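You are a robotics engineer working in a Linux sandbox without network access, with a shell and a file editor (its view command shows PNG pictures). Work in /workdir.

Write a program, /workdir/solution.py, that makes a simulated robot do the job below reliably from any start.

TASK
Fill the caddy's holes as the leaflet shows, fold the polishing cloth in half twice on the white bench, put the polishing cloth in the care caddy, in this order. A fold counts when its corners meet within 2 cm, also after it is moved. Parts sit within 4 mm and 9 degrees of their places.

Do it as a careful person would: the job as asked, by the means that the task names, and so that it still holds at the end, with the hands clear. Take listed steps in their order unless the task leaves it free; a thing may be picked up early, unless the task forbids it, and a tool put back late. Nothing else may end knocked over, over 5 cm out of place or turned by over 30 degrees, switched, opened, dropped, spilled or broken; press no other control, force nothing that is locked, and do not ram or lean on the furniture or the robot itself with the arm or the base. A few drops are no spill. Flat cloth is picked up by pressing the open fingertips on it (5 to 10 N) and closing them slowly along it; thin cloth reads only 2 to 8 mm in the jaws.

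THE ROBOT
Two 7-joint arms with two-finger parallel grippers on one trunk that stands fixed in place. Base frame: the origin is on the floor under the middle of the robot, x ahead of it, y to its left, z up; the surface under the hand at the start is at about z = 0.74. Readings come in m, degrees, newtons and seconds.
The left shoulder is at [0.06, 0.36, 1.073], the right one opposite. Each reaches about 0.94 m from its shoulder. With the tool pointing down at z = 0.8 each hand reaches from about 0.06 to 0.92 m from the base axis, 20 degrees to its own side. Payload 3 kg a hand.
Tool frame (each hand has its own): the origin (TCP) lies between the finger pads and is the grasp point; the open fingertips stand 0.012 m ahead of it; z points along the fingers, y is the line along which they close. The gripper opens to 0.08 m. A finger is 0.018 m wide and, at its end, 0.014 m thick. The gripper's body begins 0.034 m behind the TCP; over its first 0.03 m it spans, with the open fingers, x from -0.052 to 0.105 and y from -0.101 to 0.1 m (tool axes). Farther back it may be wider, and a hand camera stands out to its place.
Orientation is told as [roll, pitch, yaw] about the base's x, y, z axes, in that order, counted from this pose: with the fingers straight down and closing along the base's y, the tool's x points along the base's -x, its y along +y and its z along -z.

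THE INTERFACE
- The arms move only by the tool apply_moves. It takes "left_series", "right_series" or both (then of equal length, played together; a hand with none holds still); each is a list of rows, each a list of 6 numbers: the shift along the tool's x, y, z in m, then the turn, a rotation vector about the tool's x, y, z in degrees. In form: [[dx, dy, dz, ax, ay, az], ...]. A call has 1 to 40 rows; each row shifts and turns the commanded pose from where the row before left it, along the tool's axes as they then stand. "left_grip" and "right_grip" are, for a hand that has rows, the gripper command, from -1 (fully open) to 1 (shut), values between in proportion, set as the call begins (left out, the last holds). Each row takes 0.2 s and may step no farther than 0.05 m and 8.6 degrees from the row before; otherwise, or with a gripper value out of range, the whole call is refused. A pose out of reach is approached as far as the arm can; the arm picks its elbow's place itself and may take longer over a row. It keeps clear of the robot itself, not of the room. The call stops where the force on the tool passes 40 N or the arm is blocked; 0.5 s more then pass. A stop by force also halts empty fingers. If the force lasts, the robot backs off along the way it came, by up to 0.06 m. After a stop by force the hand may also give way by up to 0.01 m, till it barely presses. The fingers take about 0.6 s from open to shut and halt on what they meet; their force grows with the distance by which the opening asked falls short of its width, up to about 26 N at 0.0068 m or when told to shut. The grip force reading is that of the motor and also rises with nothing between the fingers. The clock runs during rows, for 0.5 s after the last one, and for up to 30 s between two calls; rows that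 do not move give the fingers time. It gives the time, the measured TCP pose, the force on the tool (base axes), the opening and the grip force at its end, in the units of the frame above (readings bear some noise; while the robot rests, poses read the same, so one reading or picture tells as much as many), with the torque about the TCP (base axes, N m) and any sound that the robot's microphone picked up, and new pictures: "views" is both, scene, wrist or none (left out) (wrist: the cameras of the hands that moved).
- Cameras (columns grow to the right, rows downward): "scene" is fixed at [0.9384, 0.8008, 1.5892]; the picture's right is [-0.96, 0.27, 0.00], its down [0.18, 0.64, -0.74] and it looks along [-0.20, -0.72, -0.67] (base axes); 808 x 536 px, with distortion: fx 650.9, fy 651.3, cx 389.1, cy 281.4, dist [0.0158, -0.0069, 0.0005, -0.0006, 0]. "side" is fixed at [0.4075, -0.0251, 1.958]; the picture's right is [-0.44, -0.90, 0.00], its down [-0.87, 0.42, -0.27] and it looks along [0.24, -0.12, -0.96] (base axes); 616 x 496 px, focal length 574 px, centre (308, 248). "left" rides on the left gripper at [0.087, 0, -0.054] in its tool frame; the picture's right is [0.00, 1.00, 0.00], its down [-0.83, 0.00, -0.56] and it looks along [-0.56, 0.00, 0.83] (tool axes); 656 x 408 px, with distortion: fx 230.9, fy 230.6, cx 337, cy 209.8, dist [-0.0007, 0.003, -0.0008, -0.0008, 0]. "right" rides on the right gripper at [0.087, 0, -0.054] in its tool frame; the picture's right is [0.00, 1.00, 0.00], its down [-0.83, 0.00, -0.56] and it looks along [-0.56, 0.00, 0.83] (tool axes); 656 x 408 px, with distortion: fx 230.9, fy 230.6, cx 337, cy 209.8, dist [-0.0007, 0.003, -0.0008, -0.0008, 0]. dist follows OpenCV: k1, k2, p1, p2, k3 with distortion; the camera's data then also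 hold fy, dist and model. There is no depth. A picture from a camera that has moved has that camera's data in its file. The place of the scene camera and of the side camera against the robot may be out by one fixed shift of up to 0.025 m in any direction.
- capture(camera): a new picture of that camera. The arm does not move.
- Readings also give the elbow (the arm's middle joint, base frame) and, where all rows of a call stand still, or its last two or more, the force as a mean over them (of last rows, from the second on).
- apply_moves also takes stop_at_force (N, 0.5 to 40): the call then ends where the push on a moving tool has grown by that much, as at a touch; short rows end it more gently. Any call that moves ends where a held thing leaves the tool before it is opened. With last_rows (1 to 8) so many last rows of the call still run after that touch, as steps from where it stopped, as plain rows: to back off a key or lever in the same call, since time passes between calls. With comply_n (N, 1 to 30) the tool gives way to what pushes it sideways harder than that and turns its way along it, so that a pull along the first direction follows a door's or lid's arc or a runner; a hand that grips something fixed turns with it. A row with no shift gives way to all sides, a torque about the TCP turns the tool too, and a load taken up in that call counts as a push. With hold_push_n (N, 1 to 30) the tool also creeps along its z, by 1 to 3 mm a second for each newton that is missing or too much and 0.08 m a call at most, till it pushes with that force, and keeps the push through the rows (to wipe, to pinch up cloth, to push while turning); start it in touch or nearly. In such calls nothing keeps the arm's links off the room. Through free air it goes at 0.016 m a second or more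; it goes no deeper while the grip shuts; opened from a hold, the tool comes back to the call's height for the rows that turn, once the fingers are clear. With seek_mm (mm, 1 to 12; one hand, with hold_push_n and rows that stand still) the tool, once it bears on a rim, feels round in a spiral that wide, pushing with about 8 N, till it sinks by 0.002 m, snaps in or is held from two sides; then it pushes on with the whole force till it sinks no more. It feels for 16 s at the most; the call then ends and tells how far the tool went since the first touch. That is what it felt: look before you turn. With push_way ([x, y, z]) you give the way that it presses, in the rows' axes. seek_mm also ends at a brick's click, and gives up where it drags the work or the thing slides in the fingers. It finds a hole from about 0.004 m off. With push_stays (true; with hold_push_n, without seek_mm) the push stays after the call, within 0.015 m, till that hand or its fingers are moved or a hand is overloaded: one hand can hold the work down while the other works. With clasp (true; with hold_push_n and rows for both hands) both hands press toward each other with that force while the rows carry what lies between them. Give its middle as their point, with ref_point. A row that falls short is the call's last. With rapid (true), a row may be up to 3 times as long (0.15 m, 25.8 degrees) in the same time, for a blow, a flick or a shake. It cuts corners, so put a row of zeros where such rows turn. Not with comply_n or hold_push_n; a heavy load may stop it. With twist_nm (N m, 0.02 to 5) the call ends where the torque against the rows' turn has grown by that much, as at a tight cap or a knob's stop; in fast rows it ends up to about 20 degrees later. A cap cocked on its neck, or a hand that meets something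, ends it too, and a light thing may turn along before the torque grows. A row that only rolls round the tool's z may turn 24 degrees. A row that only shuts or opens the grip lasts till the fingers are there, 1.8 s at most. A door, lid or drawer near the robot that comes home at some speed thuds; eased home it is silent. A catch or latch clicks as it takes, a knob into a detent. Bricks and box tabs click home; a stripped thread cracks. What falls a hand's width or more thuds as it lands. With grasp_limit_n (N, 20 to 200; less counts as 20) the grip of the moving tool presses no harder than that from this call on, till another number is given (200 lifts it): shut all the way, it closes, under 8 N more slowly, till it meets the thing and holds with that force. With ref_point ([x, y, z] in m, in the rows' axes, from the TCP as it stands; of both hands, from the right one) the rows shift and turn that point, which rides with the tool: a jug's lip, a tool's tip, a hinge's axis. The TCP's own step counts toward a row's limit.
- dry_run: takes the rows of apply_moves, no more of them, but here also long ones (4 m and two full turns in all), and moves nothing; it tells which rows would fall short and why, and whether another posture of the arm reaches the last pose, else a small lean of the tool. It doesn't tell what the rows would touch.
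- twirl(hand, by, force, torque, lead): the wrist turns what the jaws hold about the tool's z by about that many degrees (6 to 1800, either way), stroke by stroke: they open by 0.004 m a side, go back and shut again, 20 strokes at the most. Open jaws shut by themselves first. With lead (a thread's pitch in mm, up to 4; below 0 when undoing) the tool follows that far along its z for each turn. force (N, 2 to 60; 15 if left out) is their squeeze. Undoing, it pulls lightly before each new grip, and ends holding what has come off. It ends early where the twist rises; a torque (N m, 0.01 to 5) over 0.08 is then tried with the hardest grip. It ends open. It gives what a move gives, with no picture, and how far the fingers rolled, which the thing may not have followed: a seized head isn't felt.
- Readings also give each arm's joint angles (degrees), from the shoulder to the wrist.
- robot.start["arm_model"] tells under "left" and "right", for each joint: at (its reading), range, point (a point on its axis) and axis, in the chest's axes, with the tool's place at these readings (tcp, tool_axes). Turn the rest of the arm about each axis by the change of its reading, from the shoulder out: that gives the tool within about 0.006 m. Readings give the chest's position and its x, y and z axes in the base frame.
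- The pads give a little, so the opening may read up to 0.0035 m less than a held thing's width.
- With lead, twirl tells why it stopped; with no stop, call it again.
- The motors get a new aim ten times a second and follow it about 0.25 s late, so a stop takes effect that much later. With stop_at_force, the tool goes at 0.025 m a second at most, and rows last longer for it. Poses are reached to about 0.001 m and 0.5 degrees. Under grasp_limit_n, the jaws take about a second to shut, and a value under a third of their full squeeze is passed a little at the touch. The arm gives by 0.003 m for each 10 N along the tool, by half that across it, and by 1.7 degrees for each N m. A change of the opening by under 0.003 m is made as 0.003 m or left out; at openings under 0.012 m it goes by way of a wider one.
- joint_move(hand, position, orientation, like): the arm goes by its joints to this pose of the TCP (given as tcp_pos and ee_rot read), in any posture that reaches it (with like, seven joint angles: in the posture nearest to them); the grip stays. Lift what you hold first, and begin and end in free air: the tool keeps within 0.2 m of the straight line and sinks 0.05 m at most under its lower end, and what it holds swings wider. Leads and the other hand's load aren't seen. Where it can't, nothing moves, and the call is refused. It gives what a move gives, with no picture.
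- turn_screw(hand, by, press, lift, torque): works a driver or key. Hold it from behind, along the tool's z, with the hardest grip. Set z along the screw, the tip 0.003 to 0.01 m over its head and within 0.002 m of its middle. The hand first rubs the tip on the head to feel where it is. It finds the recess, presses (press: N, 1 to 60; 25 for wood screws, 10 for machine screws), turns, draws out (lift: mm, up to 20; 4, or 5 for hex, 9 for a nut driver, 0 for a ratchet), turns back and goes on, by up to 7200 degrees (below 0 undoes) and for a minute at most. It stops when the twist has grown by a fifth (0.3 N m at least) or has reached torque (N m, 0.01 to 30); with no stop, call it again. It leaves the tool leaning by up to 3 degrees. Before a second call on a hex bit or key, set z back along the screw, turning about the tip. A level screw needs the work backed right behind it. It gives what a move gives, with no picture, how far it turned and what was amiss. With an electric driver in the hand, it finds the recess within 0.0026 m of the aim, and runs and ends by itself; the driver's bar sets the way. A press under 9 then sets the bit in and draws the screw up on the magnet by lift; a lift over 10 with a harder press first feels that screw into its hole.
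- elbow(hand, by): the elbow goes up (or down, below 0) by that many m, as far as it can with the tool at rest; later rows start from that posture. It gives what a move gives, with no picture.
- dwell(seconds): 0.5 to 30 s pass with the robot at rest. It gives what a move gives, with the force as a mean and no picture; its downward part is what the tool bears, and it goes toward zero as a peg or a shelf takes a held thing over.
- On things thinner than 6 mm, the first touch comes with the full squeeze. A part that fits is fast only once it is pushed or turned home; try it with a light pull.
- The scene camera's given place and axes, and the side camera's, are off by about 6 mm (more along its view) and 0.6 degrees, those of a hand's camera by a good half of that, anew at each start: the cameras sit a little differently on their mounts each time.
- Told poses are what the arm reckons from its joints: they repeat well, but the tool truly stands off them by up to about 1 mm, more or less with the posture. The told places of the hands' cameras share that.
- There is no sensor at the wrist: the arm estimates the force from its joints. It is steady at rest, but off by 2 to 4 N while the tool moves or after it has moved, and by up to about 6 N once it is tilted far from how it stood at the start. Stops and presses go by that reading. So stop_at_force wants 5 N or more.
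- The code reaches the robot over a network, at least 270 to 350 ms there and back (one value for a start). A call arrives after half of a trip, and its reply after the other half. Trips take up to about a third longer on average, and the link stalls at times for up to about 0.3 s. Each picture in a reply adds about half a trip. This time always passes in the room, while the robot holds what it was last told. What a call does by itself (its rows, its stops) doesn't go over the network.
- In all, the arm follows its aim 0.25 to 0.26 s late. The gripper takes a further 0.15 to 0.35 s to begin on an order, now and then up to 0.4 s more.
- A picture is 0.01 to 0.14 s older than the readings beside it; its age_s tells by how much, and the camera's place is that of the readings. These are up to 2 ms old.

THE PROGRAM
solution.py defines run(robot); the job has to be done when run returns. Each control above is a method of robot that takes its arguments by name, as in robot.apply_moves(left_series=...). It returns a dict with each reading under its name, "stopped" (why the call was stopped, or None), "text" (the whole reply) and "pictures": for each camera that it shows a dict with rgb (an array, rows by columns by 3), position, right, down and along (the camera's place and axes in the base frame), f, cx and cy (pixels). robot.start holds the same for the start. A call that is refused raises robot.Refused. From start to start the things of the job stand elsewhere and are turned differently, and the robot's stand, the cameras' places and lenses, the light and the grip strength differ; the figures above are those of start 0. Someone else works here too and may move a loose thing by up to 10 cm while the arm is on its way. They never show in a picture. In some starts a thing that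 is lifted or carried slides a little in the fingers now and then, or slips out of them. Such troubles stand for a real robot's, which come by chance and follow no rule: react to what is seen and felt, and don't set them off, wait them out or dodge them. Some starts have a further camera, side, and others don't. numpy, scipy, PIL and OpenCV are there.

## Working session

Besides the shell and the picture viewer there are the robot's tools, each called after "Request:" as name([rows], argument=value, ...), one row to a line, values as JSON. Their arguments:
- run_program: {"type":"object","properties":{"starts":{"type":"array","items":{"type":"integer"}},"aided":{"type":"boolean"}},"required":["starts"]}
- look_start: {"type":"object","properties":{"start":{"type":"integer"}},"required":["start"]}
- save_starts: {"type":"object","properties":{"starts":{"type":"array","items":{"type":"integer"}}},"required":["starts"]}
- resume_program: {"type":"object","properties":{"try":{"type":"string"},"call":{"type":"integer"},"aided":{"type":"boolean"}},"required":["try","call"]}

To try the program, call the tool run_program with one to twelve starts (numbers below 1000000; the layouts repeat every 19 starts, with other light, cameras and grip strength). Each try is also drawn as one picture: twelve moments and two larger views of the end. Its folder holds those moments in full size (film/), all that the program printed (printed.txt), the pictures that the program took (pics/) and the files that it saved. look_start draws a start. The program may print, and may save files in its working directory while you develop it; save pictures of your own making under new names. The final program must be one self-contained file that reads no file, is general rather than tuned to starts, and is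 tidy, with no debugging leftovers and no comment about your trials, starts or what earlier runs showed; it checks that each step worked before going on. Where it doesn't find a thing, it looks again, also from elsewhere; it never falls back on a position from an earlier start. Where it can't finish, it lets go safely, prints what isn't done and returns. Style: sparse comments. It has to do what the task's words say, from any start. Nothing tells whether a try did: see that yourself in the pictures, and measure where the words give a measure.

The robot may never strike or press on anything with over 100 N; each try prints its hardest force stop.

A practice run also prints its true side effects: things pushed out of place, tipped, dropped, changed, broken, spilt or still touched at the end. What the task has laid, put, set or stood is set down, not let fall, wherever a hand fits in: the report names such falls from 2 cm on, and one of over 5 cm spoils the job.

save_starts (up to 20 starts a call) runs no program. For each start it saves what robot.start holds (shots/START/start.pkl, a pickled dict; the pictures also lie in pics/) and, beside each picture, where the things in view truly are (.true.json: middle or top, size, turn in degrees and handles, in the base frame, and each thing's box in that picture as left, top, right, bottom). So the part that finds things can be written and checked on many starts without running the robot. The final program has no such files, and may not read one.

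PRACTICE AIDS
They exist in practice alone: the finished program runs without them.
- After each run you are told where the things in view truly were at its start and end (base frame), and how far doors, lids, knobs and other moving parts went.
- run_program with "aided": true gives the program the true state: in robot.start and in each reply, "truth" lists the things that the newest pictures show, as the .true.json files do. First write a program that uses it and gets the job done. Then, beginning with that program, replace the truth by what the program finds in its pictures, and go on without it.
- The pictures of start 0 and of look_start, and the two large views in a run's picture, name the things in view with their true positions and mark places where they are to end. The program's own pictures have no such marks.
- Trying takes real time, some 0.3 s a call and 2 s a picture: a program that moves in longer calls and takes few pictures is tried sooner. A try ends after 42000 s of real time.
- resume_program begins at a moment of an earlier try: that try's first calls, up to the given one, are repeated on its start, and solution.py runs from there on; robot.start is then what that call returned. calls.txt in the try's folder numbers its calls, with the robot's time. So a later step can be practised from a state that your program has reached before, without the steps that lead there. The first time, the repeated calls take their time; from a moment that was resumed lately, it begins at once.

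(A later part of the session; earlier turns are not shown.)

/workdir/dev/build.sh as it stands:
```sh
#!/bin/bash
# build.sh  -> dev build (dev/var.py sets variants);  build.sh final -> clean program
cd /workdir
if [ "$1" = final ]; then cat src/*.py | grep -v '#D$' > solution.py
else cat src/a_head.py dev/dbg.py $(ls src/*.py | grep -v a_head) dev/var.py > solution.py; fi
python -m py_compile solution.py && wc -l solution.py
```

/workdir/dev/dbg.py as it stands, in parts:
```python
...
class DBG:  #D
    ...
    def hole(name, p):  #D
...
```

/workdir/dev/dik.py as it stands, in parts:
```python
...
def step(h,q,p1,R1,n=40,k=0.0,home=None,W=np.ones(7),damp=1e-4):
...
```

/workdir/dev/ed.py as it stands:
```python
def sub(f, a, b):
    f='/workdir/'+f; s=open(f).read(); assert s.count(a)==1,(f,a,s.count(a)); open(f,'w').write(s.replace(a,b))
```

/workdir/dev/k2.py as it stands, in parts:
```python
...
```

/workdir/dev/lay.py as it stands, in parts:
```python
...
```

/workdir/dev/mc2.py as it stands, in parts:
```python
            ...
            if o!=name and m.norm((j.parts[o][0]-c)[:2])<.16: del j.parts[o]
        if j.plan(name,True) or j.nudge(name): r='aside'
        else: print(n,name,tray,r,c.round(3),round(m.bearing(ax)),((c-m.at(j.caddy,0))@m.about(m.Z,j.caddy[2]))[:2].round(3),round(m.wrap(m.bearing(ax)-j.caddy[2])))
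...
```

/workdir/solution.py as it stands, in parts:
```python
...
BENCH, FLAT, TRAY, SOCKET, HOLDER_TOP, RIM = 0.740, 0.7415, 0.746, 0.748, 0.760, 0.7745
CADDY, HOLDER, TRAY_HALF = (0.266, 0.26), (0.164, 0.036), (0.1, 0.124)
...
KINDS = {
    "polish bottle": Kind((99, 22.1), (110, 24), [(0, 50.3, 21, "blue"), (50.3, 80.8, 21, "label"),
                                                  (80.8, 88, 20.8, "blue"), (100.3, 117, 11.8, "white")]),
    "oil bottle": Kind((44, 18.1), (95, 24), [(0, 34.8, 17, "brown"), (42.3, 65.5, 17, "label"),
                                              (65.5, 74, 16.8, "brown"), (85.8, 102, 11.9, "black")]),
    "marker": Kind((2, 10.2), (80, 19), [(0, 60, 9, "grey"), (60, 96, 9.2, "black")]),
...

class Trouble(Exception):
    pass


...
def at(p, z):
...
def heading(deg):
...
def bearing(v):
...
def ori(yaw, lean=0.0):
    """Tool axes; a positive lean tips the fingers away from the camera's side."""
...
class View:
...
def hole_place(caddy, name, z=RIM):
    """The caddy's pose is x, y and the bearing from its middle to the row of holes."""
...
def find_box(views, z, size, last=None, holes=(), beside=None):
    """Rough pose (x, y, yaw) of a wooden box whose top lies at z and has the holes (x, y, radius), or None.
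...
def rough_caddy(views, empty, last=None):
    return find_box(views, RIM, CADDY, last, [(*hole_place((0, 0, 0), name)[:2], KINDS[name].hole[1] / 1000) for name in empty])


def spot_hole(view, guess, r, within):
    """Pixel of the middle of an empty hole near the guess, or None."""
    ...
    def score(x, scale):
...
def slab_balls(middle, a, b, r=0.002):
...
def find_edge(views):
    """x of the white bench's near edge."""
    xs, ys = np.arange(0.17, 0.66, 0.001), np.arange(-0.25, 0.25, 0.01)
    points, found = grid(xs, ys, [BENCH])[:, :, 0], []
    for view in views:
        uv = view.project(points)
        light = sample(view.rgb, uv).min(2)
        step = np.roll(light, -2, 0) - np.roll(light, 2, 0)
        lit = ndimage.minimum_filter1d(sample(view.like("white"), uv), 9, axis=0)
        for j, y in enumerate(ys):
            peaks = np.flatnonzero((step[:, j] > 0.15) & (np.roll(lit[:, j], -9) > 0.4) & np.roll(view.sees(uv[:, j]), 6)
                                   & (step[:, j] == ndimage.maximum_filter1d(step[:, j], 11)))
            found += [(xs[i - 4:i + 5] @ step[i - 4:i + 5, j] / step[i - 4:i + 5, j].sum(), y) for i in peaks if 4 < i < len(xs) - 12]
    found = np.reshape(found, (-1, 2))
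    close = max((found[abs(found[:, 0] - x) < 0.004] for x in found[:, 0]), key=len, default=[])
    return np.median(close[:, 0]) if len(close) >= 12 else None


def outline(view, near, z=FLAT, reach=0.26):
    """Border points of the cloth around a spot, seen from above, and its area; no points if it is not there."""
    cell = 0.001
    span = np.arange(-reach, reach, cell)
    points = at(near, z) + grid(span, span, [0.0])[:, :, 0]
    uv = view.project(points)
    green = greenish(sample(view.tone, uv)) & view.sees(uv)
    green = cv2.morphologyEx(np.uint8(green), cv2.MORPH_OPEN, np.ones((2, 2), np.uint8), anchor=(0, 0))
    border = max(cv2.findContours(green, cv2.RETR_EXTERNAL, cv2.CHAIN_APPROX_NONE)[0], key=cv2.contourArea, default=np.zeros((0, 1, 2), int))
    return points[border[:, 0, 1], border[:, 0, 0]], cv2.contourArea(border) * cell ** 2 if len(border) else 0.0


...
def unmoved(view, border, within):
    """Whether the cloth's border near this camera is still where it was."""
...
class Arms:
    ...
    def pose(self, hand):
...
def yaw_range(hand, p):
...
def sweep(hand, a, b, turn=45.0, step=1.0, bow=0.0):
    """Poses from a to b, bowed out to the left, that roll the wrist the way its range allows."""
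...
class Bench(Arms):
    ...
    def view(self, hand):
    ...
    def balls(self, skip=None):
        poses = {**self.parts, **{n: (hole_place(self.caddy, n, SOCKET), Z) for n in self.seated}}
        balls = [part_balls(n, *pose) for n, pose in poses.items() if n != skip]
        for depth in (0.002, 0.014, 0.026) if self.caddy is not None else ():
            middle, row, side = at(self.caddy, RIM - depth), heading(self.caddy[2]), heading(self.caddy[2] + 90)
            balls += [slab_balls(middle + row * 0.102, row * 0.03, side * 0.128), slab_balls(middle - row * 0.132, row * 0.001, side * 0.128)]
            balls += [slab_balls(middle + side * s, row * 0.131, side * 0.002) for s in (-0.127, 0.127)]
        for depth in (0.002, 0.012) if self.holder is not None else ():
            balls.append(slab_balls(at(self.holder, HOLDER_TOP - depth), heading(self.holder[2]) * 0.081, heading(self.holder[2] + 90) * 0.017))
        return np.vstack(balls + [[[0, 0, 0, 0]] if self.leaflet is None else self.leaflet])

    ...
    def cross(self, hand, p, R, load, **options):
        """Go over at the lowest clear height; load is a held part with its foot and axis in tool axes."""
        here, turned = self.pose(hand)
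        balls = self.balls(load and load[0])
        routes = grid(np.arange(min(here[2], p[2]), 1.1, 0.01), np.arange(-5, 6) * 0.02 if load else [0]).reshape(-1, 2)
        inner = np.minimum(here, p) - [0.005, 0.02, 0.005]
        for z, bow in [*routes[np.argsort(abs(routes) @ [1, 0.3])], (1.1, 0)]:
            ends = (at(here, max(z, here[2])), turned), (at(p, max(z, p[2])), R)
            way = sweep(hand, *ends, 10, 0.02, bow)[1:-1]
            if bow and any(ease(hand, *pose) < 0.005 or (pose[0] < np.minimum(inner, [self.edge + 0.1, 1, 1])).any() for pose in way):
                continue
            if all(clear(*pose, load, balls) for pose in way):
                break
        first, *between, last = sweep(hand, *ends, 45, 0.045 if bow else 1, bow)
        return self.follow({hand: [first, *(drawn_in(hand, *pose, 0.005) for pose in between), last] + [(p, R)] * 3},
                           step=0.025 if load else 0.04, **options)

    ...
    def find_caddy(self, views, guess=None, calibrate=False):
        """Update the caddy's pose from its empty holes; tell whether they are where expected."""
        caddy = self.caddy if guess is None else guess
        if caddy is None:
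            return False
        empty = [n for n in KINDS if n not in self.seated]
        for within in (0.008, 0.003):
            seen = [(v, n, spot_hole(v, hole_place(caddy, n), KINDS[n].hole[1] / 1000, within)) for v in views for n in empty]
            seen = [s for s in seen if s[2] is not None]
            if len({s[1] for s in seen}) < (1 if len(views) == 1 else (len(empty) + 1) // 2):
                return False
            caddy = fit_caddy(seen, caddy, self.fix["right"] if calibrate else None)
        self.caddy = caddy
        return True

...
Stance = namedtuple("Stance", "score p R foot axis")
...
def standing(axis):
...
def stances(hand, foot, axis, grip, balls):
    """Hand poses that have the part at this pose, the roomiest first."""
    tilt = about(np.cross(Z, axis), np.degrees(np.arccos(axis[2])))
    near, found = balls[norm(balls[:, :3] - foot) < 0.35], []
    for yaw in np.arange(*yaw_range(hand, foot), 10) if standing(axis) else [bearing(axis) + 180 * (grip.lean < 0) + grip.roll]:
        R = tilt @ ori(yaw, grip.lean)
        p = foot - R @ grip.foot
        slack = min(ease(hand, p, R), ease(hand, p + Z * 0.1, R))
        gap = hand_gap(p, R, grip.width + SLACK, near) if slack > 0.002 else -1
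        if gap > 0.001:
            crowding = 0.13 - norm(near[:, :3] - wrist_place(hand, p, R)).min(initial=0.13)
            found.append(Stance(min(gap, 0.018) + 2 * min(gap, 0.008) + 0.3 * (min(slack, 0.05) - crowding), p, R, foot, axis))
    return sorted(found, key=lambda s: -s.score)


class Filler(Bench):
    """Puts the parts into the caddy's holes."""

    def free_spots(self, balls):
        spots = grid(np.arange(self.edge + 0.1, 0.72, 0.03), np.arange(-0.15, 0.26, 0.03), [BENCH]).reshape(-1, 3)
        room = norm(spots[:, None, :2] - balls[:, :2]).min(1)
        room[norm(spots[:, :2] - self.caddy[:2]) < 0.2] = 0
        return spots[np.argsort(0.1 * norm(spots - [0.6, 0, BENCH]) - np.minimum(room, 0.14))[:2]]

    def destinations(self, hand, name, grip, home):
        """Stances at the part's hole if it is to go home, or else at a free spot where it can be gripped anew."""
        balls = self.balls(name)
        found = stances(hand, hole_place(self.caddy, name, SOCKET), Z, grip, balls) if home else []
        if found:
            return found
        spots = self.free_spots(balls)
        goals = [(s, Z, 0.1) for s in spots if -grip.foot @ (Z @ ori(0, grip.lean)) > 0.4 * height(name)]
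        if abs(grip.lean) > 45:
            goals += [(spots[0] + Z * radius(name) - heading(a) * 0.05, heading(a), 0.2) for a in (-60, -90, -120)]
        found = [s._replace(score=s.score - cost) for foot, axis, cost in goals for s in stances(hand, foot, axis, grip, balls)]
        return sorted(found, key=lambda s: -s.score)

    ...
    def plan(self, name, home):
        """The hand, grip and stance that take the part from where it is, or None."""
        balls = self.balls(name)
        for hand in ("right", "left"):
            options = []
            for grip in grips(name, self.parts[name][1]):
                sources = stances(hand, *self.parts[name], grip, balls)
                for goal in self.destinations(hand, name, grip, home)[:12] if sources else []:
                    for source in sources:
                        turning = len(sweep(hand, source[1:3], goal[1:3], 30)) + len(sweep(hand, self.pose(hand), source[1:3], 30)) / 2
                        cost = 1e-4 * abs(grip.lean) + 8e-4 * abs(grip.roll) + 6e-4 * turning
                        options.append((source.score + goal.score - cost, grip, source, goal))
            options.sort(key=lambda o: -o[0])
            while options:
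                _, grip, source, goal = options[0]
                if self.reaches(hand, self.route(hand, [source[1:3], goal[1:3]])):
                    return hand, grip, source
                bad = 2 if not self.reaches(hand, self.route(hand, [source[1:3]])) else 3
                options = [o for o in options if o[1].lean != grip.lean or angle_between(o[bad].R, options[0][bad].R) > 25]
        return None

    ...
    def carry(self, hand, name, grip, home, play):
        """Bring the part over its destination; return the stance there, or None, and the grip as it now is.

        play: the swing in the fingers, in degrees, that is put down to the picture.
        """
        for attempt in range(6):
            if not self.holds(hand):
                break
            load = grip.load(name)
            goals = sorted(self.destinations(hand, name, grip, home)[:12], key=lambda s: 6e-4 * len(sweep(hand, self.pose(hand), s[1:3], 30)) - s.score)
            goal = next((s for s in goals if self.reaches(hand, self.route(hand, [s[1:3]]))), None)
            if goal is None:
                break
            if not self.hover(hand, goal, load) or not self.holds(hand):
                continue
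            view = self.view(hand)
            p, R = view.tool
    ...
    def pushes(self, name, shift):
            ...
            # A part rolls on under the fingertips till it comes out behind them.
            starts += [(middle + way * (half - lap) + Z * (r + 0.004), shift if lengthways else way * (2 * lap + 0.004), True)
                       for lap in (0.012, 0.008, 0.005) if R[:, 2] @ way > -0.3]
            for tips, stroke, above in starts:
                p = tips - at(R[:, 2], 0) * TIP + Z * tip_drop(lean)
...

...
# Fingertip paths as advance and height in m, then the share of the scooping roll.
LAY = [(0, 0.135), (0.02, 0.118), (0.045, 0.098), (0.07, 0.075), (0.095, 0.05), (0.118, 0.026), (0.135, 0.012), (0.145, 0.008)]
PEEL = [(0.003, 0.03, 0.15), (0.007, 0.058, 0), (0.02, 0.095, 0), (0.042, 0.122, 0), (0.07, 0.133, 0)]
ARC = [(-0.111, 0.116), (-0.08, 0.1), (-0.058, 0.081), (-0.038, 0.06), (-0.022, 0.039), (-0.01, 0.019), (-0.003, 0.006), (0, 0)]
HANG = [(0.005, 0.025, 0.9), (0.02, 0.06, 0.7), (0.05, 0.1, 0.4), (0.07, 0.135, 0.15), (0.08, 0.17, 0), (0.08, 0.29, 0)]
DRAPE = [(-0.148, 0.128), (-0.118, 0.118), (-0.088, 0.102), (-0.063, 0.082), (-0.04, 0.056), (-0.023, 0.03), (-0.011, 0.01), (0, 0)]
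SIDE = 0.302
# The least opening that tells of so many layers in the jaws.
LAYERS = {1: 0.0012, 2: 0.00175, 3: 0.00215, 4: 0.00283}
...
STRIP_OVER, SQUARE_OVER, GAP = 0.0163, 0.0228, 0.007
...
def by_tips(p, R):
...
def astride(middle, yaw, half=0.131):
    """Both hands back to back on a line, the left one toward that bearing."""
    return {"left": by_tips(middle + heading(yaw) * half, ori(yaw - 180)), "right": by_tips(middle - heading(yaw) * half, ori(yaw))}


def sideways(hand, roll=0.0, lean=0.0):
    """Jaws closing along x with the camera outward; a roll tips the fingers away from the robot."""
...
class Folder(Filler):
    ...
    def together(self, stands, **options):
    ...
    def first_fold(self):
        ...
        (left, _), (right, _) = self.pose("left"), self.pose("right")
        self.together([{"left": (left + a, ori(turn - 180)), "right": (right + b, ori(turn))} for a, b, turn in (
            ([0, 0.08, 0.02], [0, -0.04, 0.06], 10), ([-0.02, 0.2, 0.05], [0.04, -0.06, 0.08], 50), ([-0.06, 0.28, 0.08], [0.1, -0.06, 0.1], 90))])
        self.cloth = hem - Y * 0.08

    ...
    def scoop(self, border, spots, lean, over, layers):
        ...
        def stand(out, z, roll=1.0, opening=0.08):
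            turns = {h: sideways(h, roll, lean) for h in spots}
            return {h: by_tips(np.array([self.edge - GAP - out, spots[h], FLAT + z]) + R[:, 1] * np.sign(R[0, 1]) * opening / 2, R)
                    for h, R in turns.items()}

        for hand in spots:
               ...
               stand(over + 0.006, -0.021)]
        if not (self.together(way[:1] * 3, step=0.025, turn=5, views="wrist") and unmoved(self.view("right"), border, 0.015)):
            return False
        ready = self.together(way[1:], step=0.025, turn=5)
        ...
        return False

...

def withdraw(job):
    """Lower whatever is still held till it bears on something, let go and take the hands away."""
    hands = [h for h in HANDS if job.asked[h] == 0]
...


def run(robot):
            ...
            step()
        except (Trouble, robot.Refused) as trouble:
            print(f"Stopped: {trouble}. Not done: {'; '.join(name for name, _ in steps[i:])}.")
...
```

```bash
cd /workdir; PYTHONPATH=dev python - <<'EOF'
from ed import sub
import glob
def S(old,new):
    f=[f for f in glob.glob('src/*.py') if old in open(f).read()]; assert len(f)==1,(old,f); sub(f[0],old,new)
S('''    return find_box(views, RIM, CADDY, last, [(*hole_place((0, 0, 0), name)[:2], KINDS[name].hole[1] / 1000) for name in empty])
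''','''    holes = [(*hole_place((0, 0, 0), name)[:2], KINDS[name].hole[1] / 1000) for name in empty]
    return find_box(views, RIM, CADDY, last, holes)
''')
S('''            found += [(xs[i - 4:i + 5] @ step[i - 4:i + 5, j] / step[i - 4:i + 5, j].sum(), y) for i in peaks if 4 < i < len(xs) - 12]
''','''            found += [(xs[i - 4:i + 5] @ step[i - 4:i + 5, j] / step[i - 4:i + 5, j].sum(), y)
                      for i in peaks if 4 < i < len(xs) - 12]
''')
S('''    border = max(cv2.findContours(green, cv2.RETR_EXTERNAL, cv2.CHAIN_APPROX_NONE)[0], key=cv2.contourArea, default=np.zeros((0, 1, 2), int))
''','''    borders = cv2.findContours(green, cv2.RETR_EXTERNAL, cv2.CHAIN_APPROX_NONE)[0]
    border = max(borders, key=cv2.contourArea, default=np.zeros((0, 1, 2), int))
''')
S('''            balls += [slab_balls(middle + row * 0.102, row * 0.03, side * 0.128), slab_balls(middle - row * 0.132, row * 0.001, side * 0.128)]
''','''            balls += [slab_balls(middle + row * s, row * half, side * 0.128) for s, half in ((0.102, 0.03), (-0.132, 0.001))]
''')
S('''            balls.append(slab_balls(at(self.holder, HOLDER_TOP - depth), heading(self.holder[2]) * 0.081, heading(self.holder[2] + 90) * 0.017))
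''','''            row, side = heading(self.holder[2]), heading(self.holder[2] + 90)
            balls.append(slab_balls(at(self.holder, HOLDER_TOP - depth), row * 0.081, side * 0.017))
''')
S('''        inner = np.minimum(here, p) - [0.005, 0.02, 0.005]
''','''        inner = np.minimum(np.minimum(here, p) - [0.005, 0.02, 0.005], [self.edge + 0.1 if load else 1, 1, 1])
''')
S('''(pose[0] < np.minimum(inner, [self.edge + 0.1, 1, 1])).any() for pose in way)''','''(pose[0] < inner).any() for pose in way)''')
S('''            seen = [(v, n, spot_hole(v, hole_place(caddy, n), KINDS[n].hole[1] / 1000, within)) for v in views for n in empty]
''','''            seen = [(v, n, spot_hole(v, hole_place(caddy, n), KINDS[n].hole[1] / 1000, within))
                    for v in views for n in empty]
''')
S('''    for yaw in np.arange(*yaw_range(hand, foot), 10) if standing(axis) else [bearing(axis) + 180 * (grip.lean < 0) + grip.roll]:
''','''    lengthways = bearing(axis) + 180 * (grip.lean < 0) + grip.roll
    for yaw in np.arange(*yaw_range(hand, foot), 10) if standing(axis) else [lengthways]:
''')
S('''            found.append(Stance(min(gap, 0.018) + 2 * min(gap, 0.008) + 0.3 * (min(slack, 0.05) - crowding), p, R, foot, axis))
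''','''            score = min(gap, 0.018) + 2 * min(gap, 0.008) + 0.3 * (min(slack, 0.05) - crowding)
            found.append(Stance(score, p, R, foot, axis))
''')
S('''        found = [s._replace(score=s.score - cost) for foot, axis, cost in goals for s in stances(hand, foot, axis, grip, balls)]
''','''        found = [s._replace(score=s.score - cost) for *pose, cost in goals for s in stances(hand, *pose, grip, balls)]
''')
S('''                        turning = len(sweep(hand, source[1:3], goal[1:3], 30)) + len(sweep(hand, self.pose(hand), source[1:3], 30)) / 2
                        cost = 1e-4 * abs(grip.lean) + 8e-4 * abs(grip.roll) + 6e-4 * turning
''','''                        cost = 1e-4 * abs(grip.lean) + 8e-4 * abs(grip.roll)
                        cost += turning(hand, source[1:3], goal[1:3]) + turning(hand, self.pose(hand), source[1:3]) / 2
''')
S('''            goals = sorted(self.destinations(hand, name, grip, home)[:12], key=lambda s: 6e-4 * len(sweep(hand, self.pose(hand), s[1:3], 30)) - s.score)
''','''            goals = self.destinations(hand, name, grip, home)[:12]
            goals.sort(key=lambda s: turning(hand, self.pose(hand), s[1:3]) - s.score)
''')
S('''class Filler(Bench):
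''','''def turning(hand, a, b):
    """What the turn between two poses takes off a stance's score."""
    return 6e-4 * len(sweep(hand, a, b, 30))


class Filler(Bench):
''')
S('''            starts += [(middle + way * (half - lap) + Z * (r + 0.004), shift if lengthways else way * (2 * lap + 0.004), True)
                       for lap in (0.012, 0.008, 0.005) if R[:, 2] @ way > -0.3]
''','''            for lap in (0.012, 0.008, 0.005) if R[:, 2] @ way > -0.3 else ():
                stroke = shift if lengthways else way * (2 * lap + 0.004)
                starts.append((middle + way * (half - lap) + Z * (r + 0.004), stroke, True))
''')
S('''(0.095, 0.05), (0.118, 0.026), (0.135, 0.012), (0.145, 0.008)]''','''(0.095, 0.05), (0.118, 0.026), (0.135, 0.012),
       (0.145, 0.008)]''')
S('''(-0.022, 0.039), (-0.01, 0.019), (-0.003, 0.006), (0, 0)]''','''(-0.022, 0.039), (-0.01, 0.019),
       (-0.003, 0.006), (0, 0)]''')
S('''(-0.04, 0.056), (-0.023, 0.03), (-0.011, 0.01), (0, 0)]''','''(-0.04, 0.056), (-0.023, 0.03),
         (-0.011, 0.01), (0, 0)]''')
S('''    return {"left": by_tips(middle + heading(yaw) * half, ori(yaw - 180)), "right": by_tips(middle - heading(yaw) * half, ori(yaw))}
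''','''    reach = heading(yaw) * half
    return {"left": by_tips(middle + reach, ori(yaw - 180)), "right": by_tips(middle - reach, ori(yaw))}
''')
S('''        self.together([{"left": (left + a, ori(turn - 180)), "right": (right + b, ori(turn))} for a, b, turn in (
            ([0, 0.08, 0.02], [0, -0.04, 0.06], 10), ([-0.02, 0.2, 0.05], [0.04, -0.06, 0.08], 50), ([-0.06, 0.28, 0.08], [0.1, -0.06, 0.1], 90))])
''','''        self.together([{"left": (left + a, ori(turn - 180)), "right": (right + b, ori(turn))} for a, b, turn in APART])
''')
S('''SIDE = 0.302
''','''# Shifts of the left and of the right hand that part them after the first fold, and their yaw.
APART = [([0, 0.08, 0.02], [0, -0.04, 0.06], 10), ([-0.02, 0.2, 0.05], [0.04, -0.06, 0.08], 50),
         ([-0.06, 0.28, 0.08], [0.1, -0.06, 0.1], 90)]
SIDE = 0.302
''')
S('''            turns = {h: sideways(h, roll, lean) for h in spots}
            return {h: by_tips(np.array([self.edge - GAP - out, spots[h], FLAT + z]) + R[:, 1] * np.sign(R[0, 1]) * opening / 2, R)
                    for h, R in turns.items()}
''','''            turns, x = {h: sideways(h, roll, lean) for h in spots}, self.edge - GAP - out
            return {h: by_tips([x, spots[h], FLAT + z] + R[:, 1] * np.sign(R[0, 1]) * opening / 2, R)
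                    for h, R in turns.items()}
''')
S('''        if not (self.together(way[:1] * 3, step=0.025, turn=5, views="wrist") and unmoved(self.view("right"), border, 0.015)):
''','''        arrived = self.together(way[:1] * 3, step=0.025, turn=5, views="wrist")
        if not (arrived and unmoved(self.view("right"), border, 0.015)):
''')
S('''        except (Trouble, robot.Refused) as trouble:''','''        except Exception as trouble:''')
S('''    withdraw(job)
''','''    with suppress(robot.Refused):
        withdraw(job)
''')
S('''class Trouble(Exception):
    pass
''','''class Trouble(Exception):
    """A step cannot be finished."""
''')
EOF
dev/build.sh final; awk 'length($0)>125{print FNR": "length($0)}' solution.py; dev/build.sh;  timeout 500 python dev/fake2.py 2>&1 | tail -25 | cut -c1-200
```

```text
1505 solution.py
1652 solution.py
```

```bash
cd /workdir; head -30 dev/fake2.py | cut -c1-220; (timeout 300 python dev/mc2.py 24 5 2>&1 | tail -5)
```

```text
# cloth phase on a joint-level stand-in with made-up outlines: python dev/fake2.py STARTS
import sys,pickle,os,numpy as np,importlib.util
sys.path.insert(0,'/workdir/dev')
from lay import truth
from k2 import step,nearest,fk,gap,caps
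src=open('/workdir/dev/fake.py').read(); exec(src[src.index('from scipy'):src.index('os.makedirs')].replace('n=int(sys.argv[1])',''))
sp=importlib.util.spec_from_file_location('s','/workdir/solution.py'); m=importlib.util.module_from_spec(sp); sp.loader.exec_module(m)
class G(F):
    def __init__(s): F.__init__(s); s.q={h:np.array(s.start[h+'_joint angles']) for h in m.HANDS}; s.bad={}; s.g={}; s.low=(9,); s.wide=0; s.j4=(0,)
    def note(s,h):
        q=s.q[h]; cp=caps(h,q); s.low=min(s.low,*[(round(min(cp[k][0][2],cp[k][1][2])-cp[k][2],3),k,h,m.DBG.tag) for k in('up','fore')]); s.wide=max(s.wide,round(abs(cp['fore'][0][1]),2))
        s.j4=max(s.j4,(round(q[3]),h,m.DBG.tag))
        for k,b in (('j6',q[5]<12),('j5',abs(q[4])>155),('j4',q[3]>171 or q[3]<42),('j2',abs(q[1])>96),('j13',abs(q[[0,2]]).max()>155),('j7',not -200<q[6]<112)):
            if b: s.bad.setdefault(m.DBG.tag+' '+h[0],set()).add(k)
    def apply_moves(s,**k):
        for i in range(len(k.get('left_series') or k['right_series'])):
            r=F.apply_moves(s,**{a:(v[i:i+1] if 'series' in a else v) for a,v in k.items()}); r['clock']-=.8
            for h in m.HANDS:
                if h+'_series' in k: s.q[h]=step(h,s.q[h],np.array(r[h+'_tcp_pos']),Rot.from_euler('xyz',r[h+'_ee_rot'],degrees=True).as_matrix()@R0,2); s.note(h); r[h+'_joint angles']=s.q[h]
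            if i%3==0:
                g_=gap(s.q['left'],s.q['right'])
                if g_[0]<.03:
                    s.g[m.DBG.tag]=min(s.g.get(m.DBG.tag,(1,)),g_)
        if k.get('right_grip')==1 and len(k['right_series'])==3 and 'left_grip' not in k: r['right_grip_width']=.0036
        r['clock']+=.8; return r
    def joint_move(s,hand,position,orientation,like):
        s.q[hand]=nearest(hand,np.array(position),m.ori(orientation[2]),like); s.r[hand+'_joint angles']=s.q[hand]; return s.r
def poly(C): return np.vstack([np.linspace(a,b,200) for a,b in zip(C,np.roll(C,-1,0))])
def rect(x0,x1,y0,y1): return poly(np.array([[x0,y1,m.FLAT],[x0,y0,m.FLAT],[x1,y0,m.FLAT],[x1,y1,m.FLAT]]))
for n in map(int,sys.argv[1:]):
15 brush False nohand [ 0.566 -0.05   0.747] -3 [0.021 0.149] -2
10 marker False noroll [ 0.451 -0.2    0.749] 6 [-0.067  0.141] 0
[(('bench', 'aside'), 1), (('bench', 'hole'), 1), (('bench', 'hole+roll'), 3), (('bench', 'nohand'), 1), (('bench', 'noroll'), 1), (('bench', 'press'), 2), (('bench', 'push'), 1), (('bench', 'stand'), 1), (('bench', 'stand+roll'), 1), (('tray', 'hole'), 4), (('tray', 'press'), 5), (('tray', 'relay'), 1), (('tray', 'relay+roll'), 1), (('tray', 'stand+roll'), 1)] 3.6759400367736816
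```

```bash
cd /workdir; sed -i "s/if j.plan(name,True) or j.nudge(name): r='aside'/if j.plan(name,True) or j.nudge(name): r='aside'\n        elif j.nudge(name,True): r='any'/" dev/mc2.py; (timeout 500 python dev/mc2.py 150 5 2>&1 | tail -8 > v/a.txt &  timeout 500 python dev/fake2.py 0 5 12 16 2>&1 | tail -12 | cut -c1-260 > v/b.txt; wait); cat v/a.txt v/b.txt
```

```text
16 marker False noroll [ 0.584 -0.066  0.749] 173 [ 0.084 -0.152] -16
[(('bench', 'any'), 3), (('bench', 'aside'), 6), (('bench', 'hole'), 6), (('bench', 'hole+roll'), 8), (('bench', 'noroll'), 1), (('bench', 'press'), 11), (('bench', 'push'), 2), (('bench', 'relay'), 4), (('bench', 'relay+roll'), 4), (('bench', 'stand'), 2), (('bench', 'stand+roll'), 2), (('tray', 'any'), 1), (('tray', 'hole'), 26), (('tray', 'hole+roll'), 15), (('tray', 'press'), 29), (('tray', 'push'), 7), (('tray', 'relay'), 9), (('tray', 'relay+roll'), 7), (('tray', 'stand'), 2), (('tray', 'stand+roll'), 5)] 7.287747144699097
0 lane -0.001 {} {} (np.float64(0.874), 'fore', 'left', 'scoop') (144, 'left', 'ready') ## clock 258.19999999999646
5 lane 0.014 {} {} (np.float64(0.873), 'fore', 'left', 'scoop') (145, 'left', 'to scoop') ## clock 260.19999999999635
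12 lane -0.050 {} {} (np.float64(0.889), 'fore', 'left', 'scoop') (157, 'right', 'end') ## clock 259.5999999999963
16 lane 0.104 {} {'hoist': (0.015, 'fore', 'w6'), 'lay': (0.02, 'fore', 'w6')} (np.float64(0.86), 'fore', 'left', 'scoop') (146, 'left', 'lift') ## clock 363.99999999999284
```

```bash
cd /workdir; cp -r src src_041; dev/build.sh final; md5sum solution.py; cp solution.py dev/final_041.py
```

```text
1505 solution.py
9650b59c76130cbce712dd49011367f8  solution.py
```

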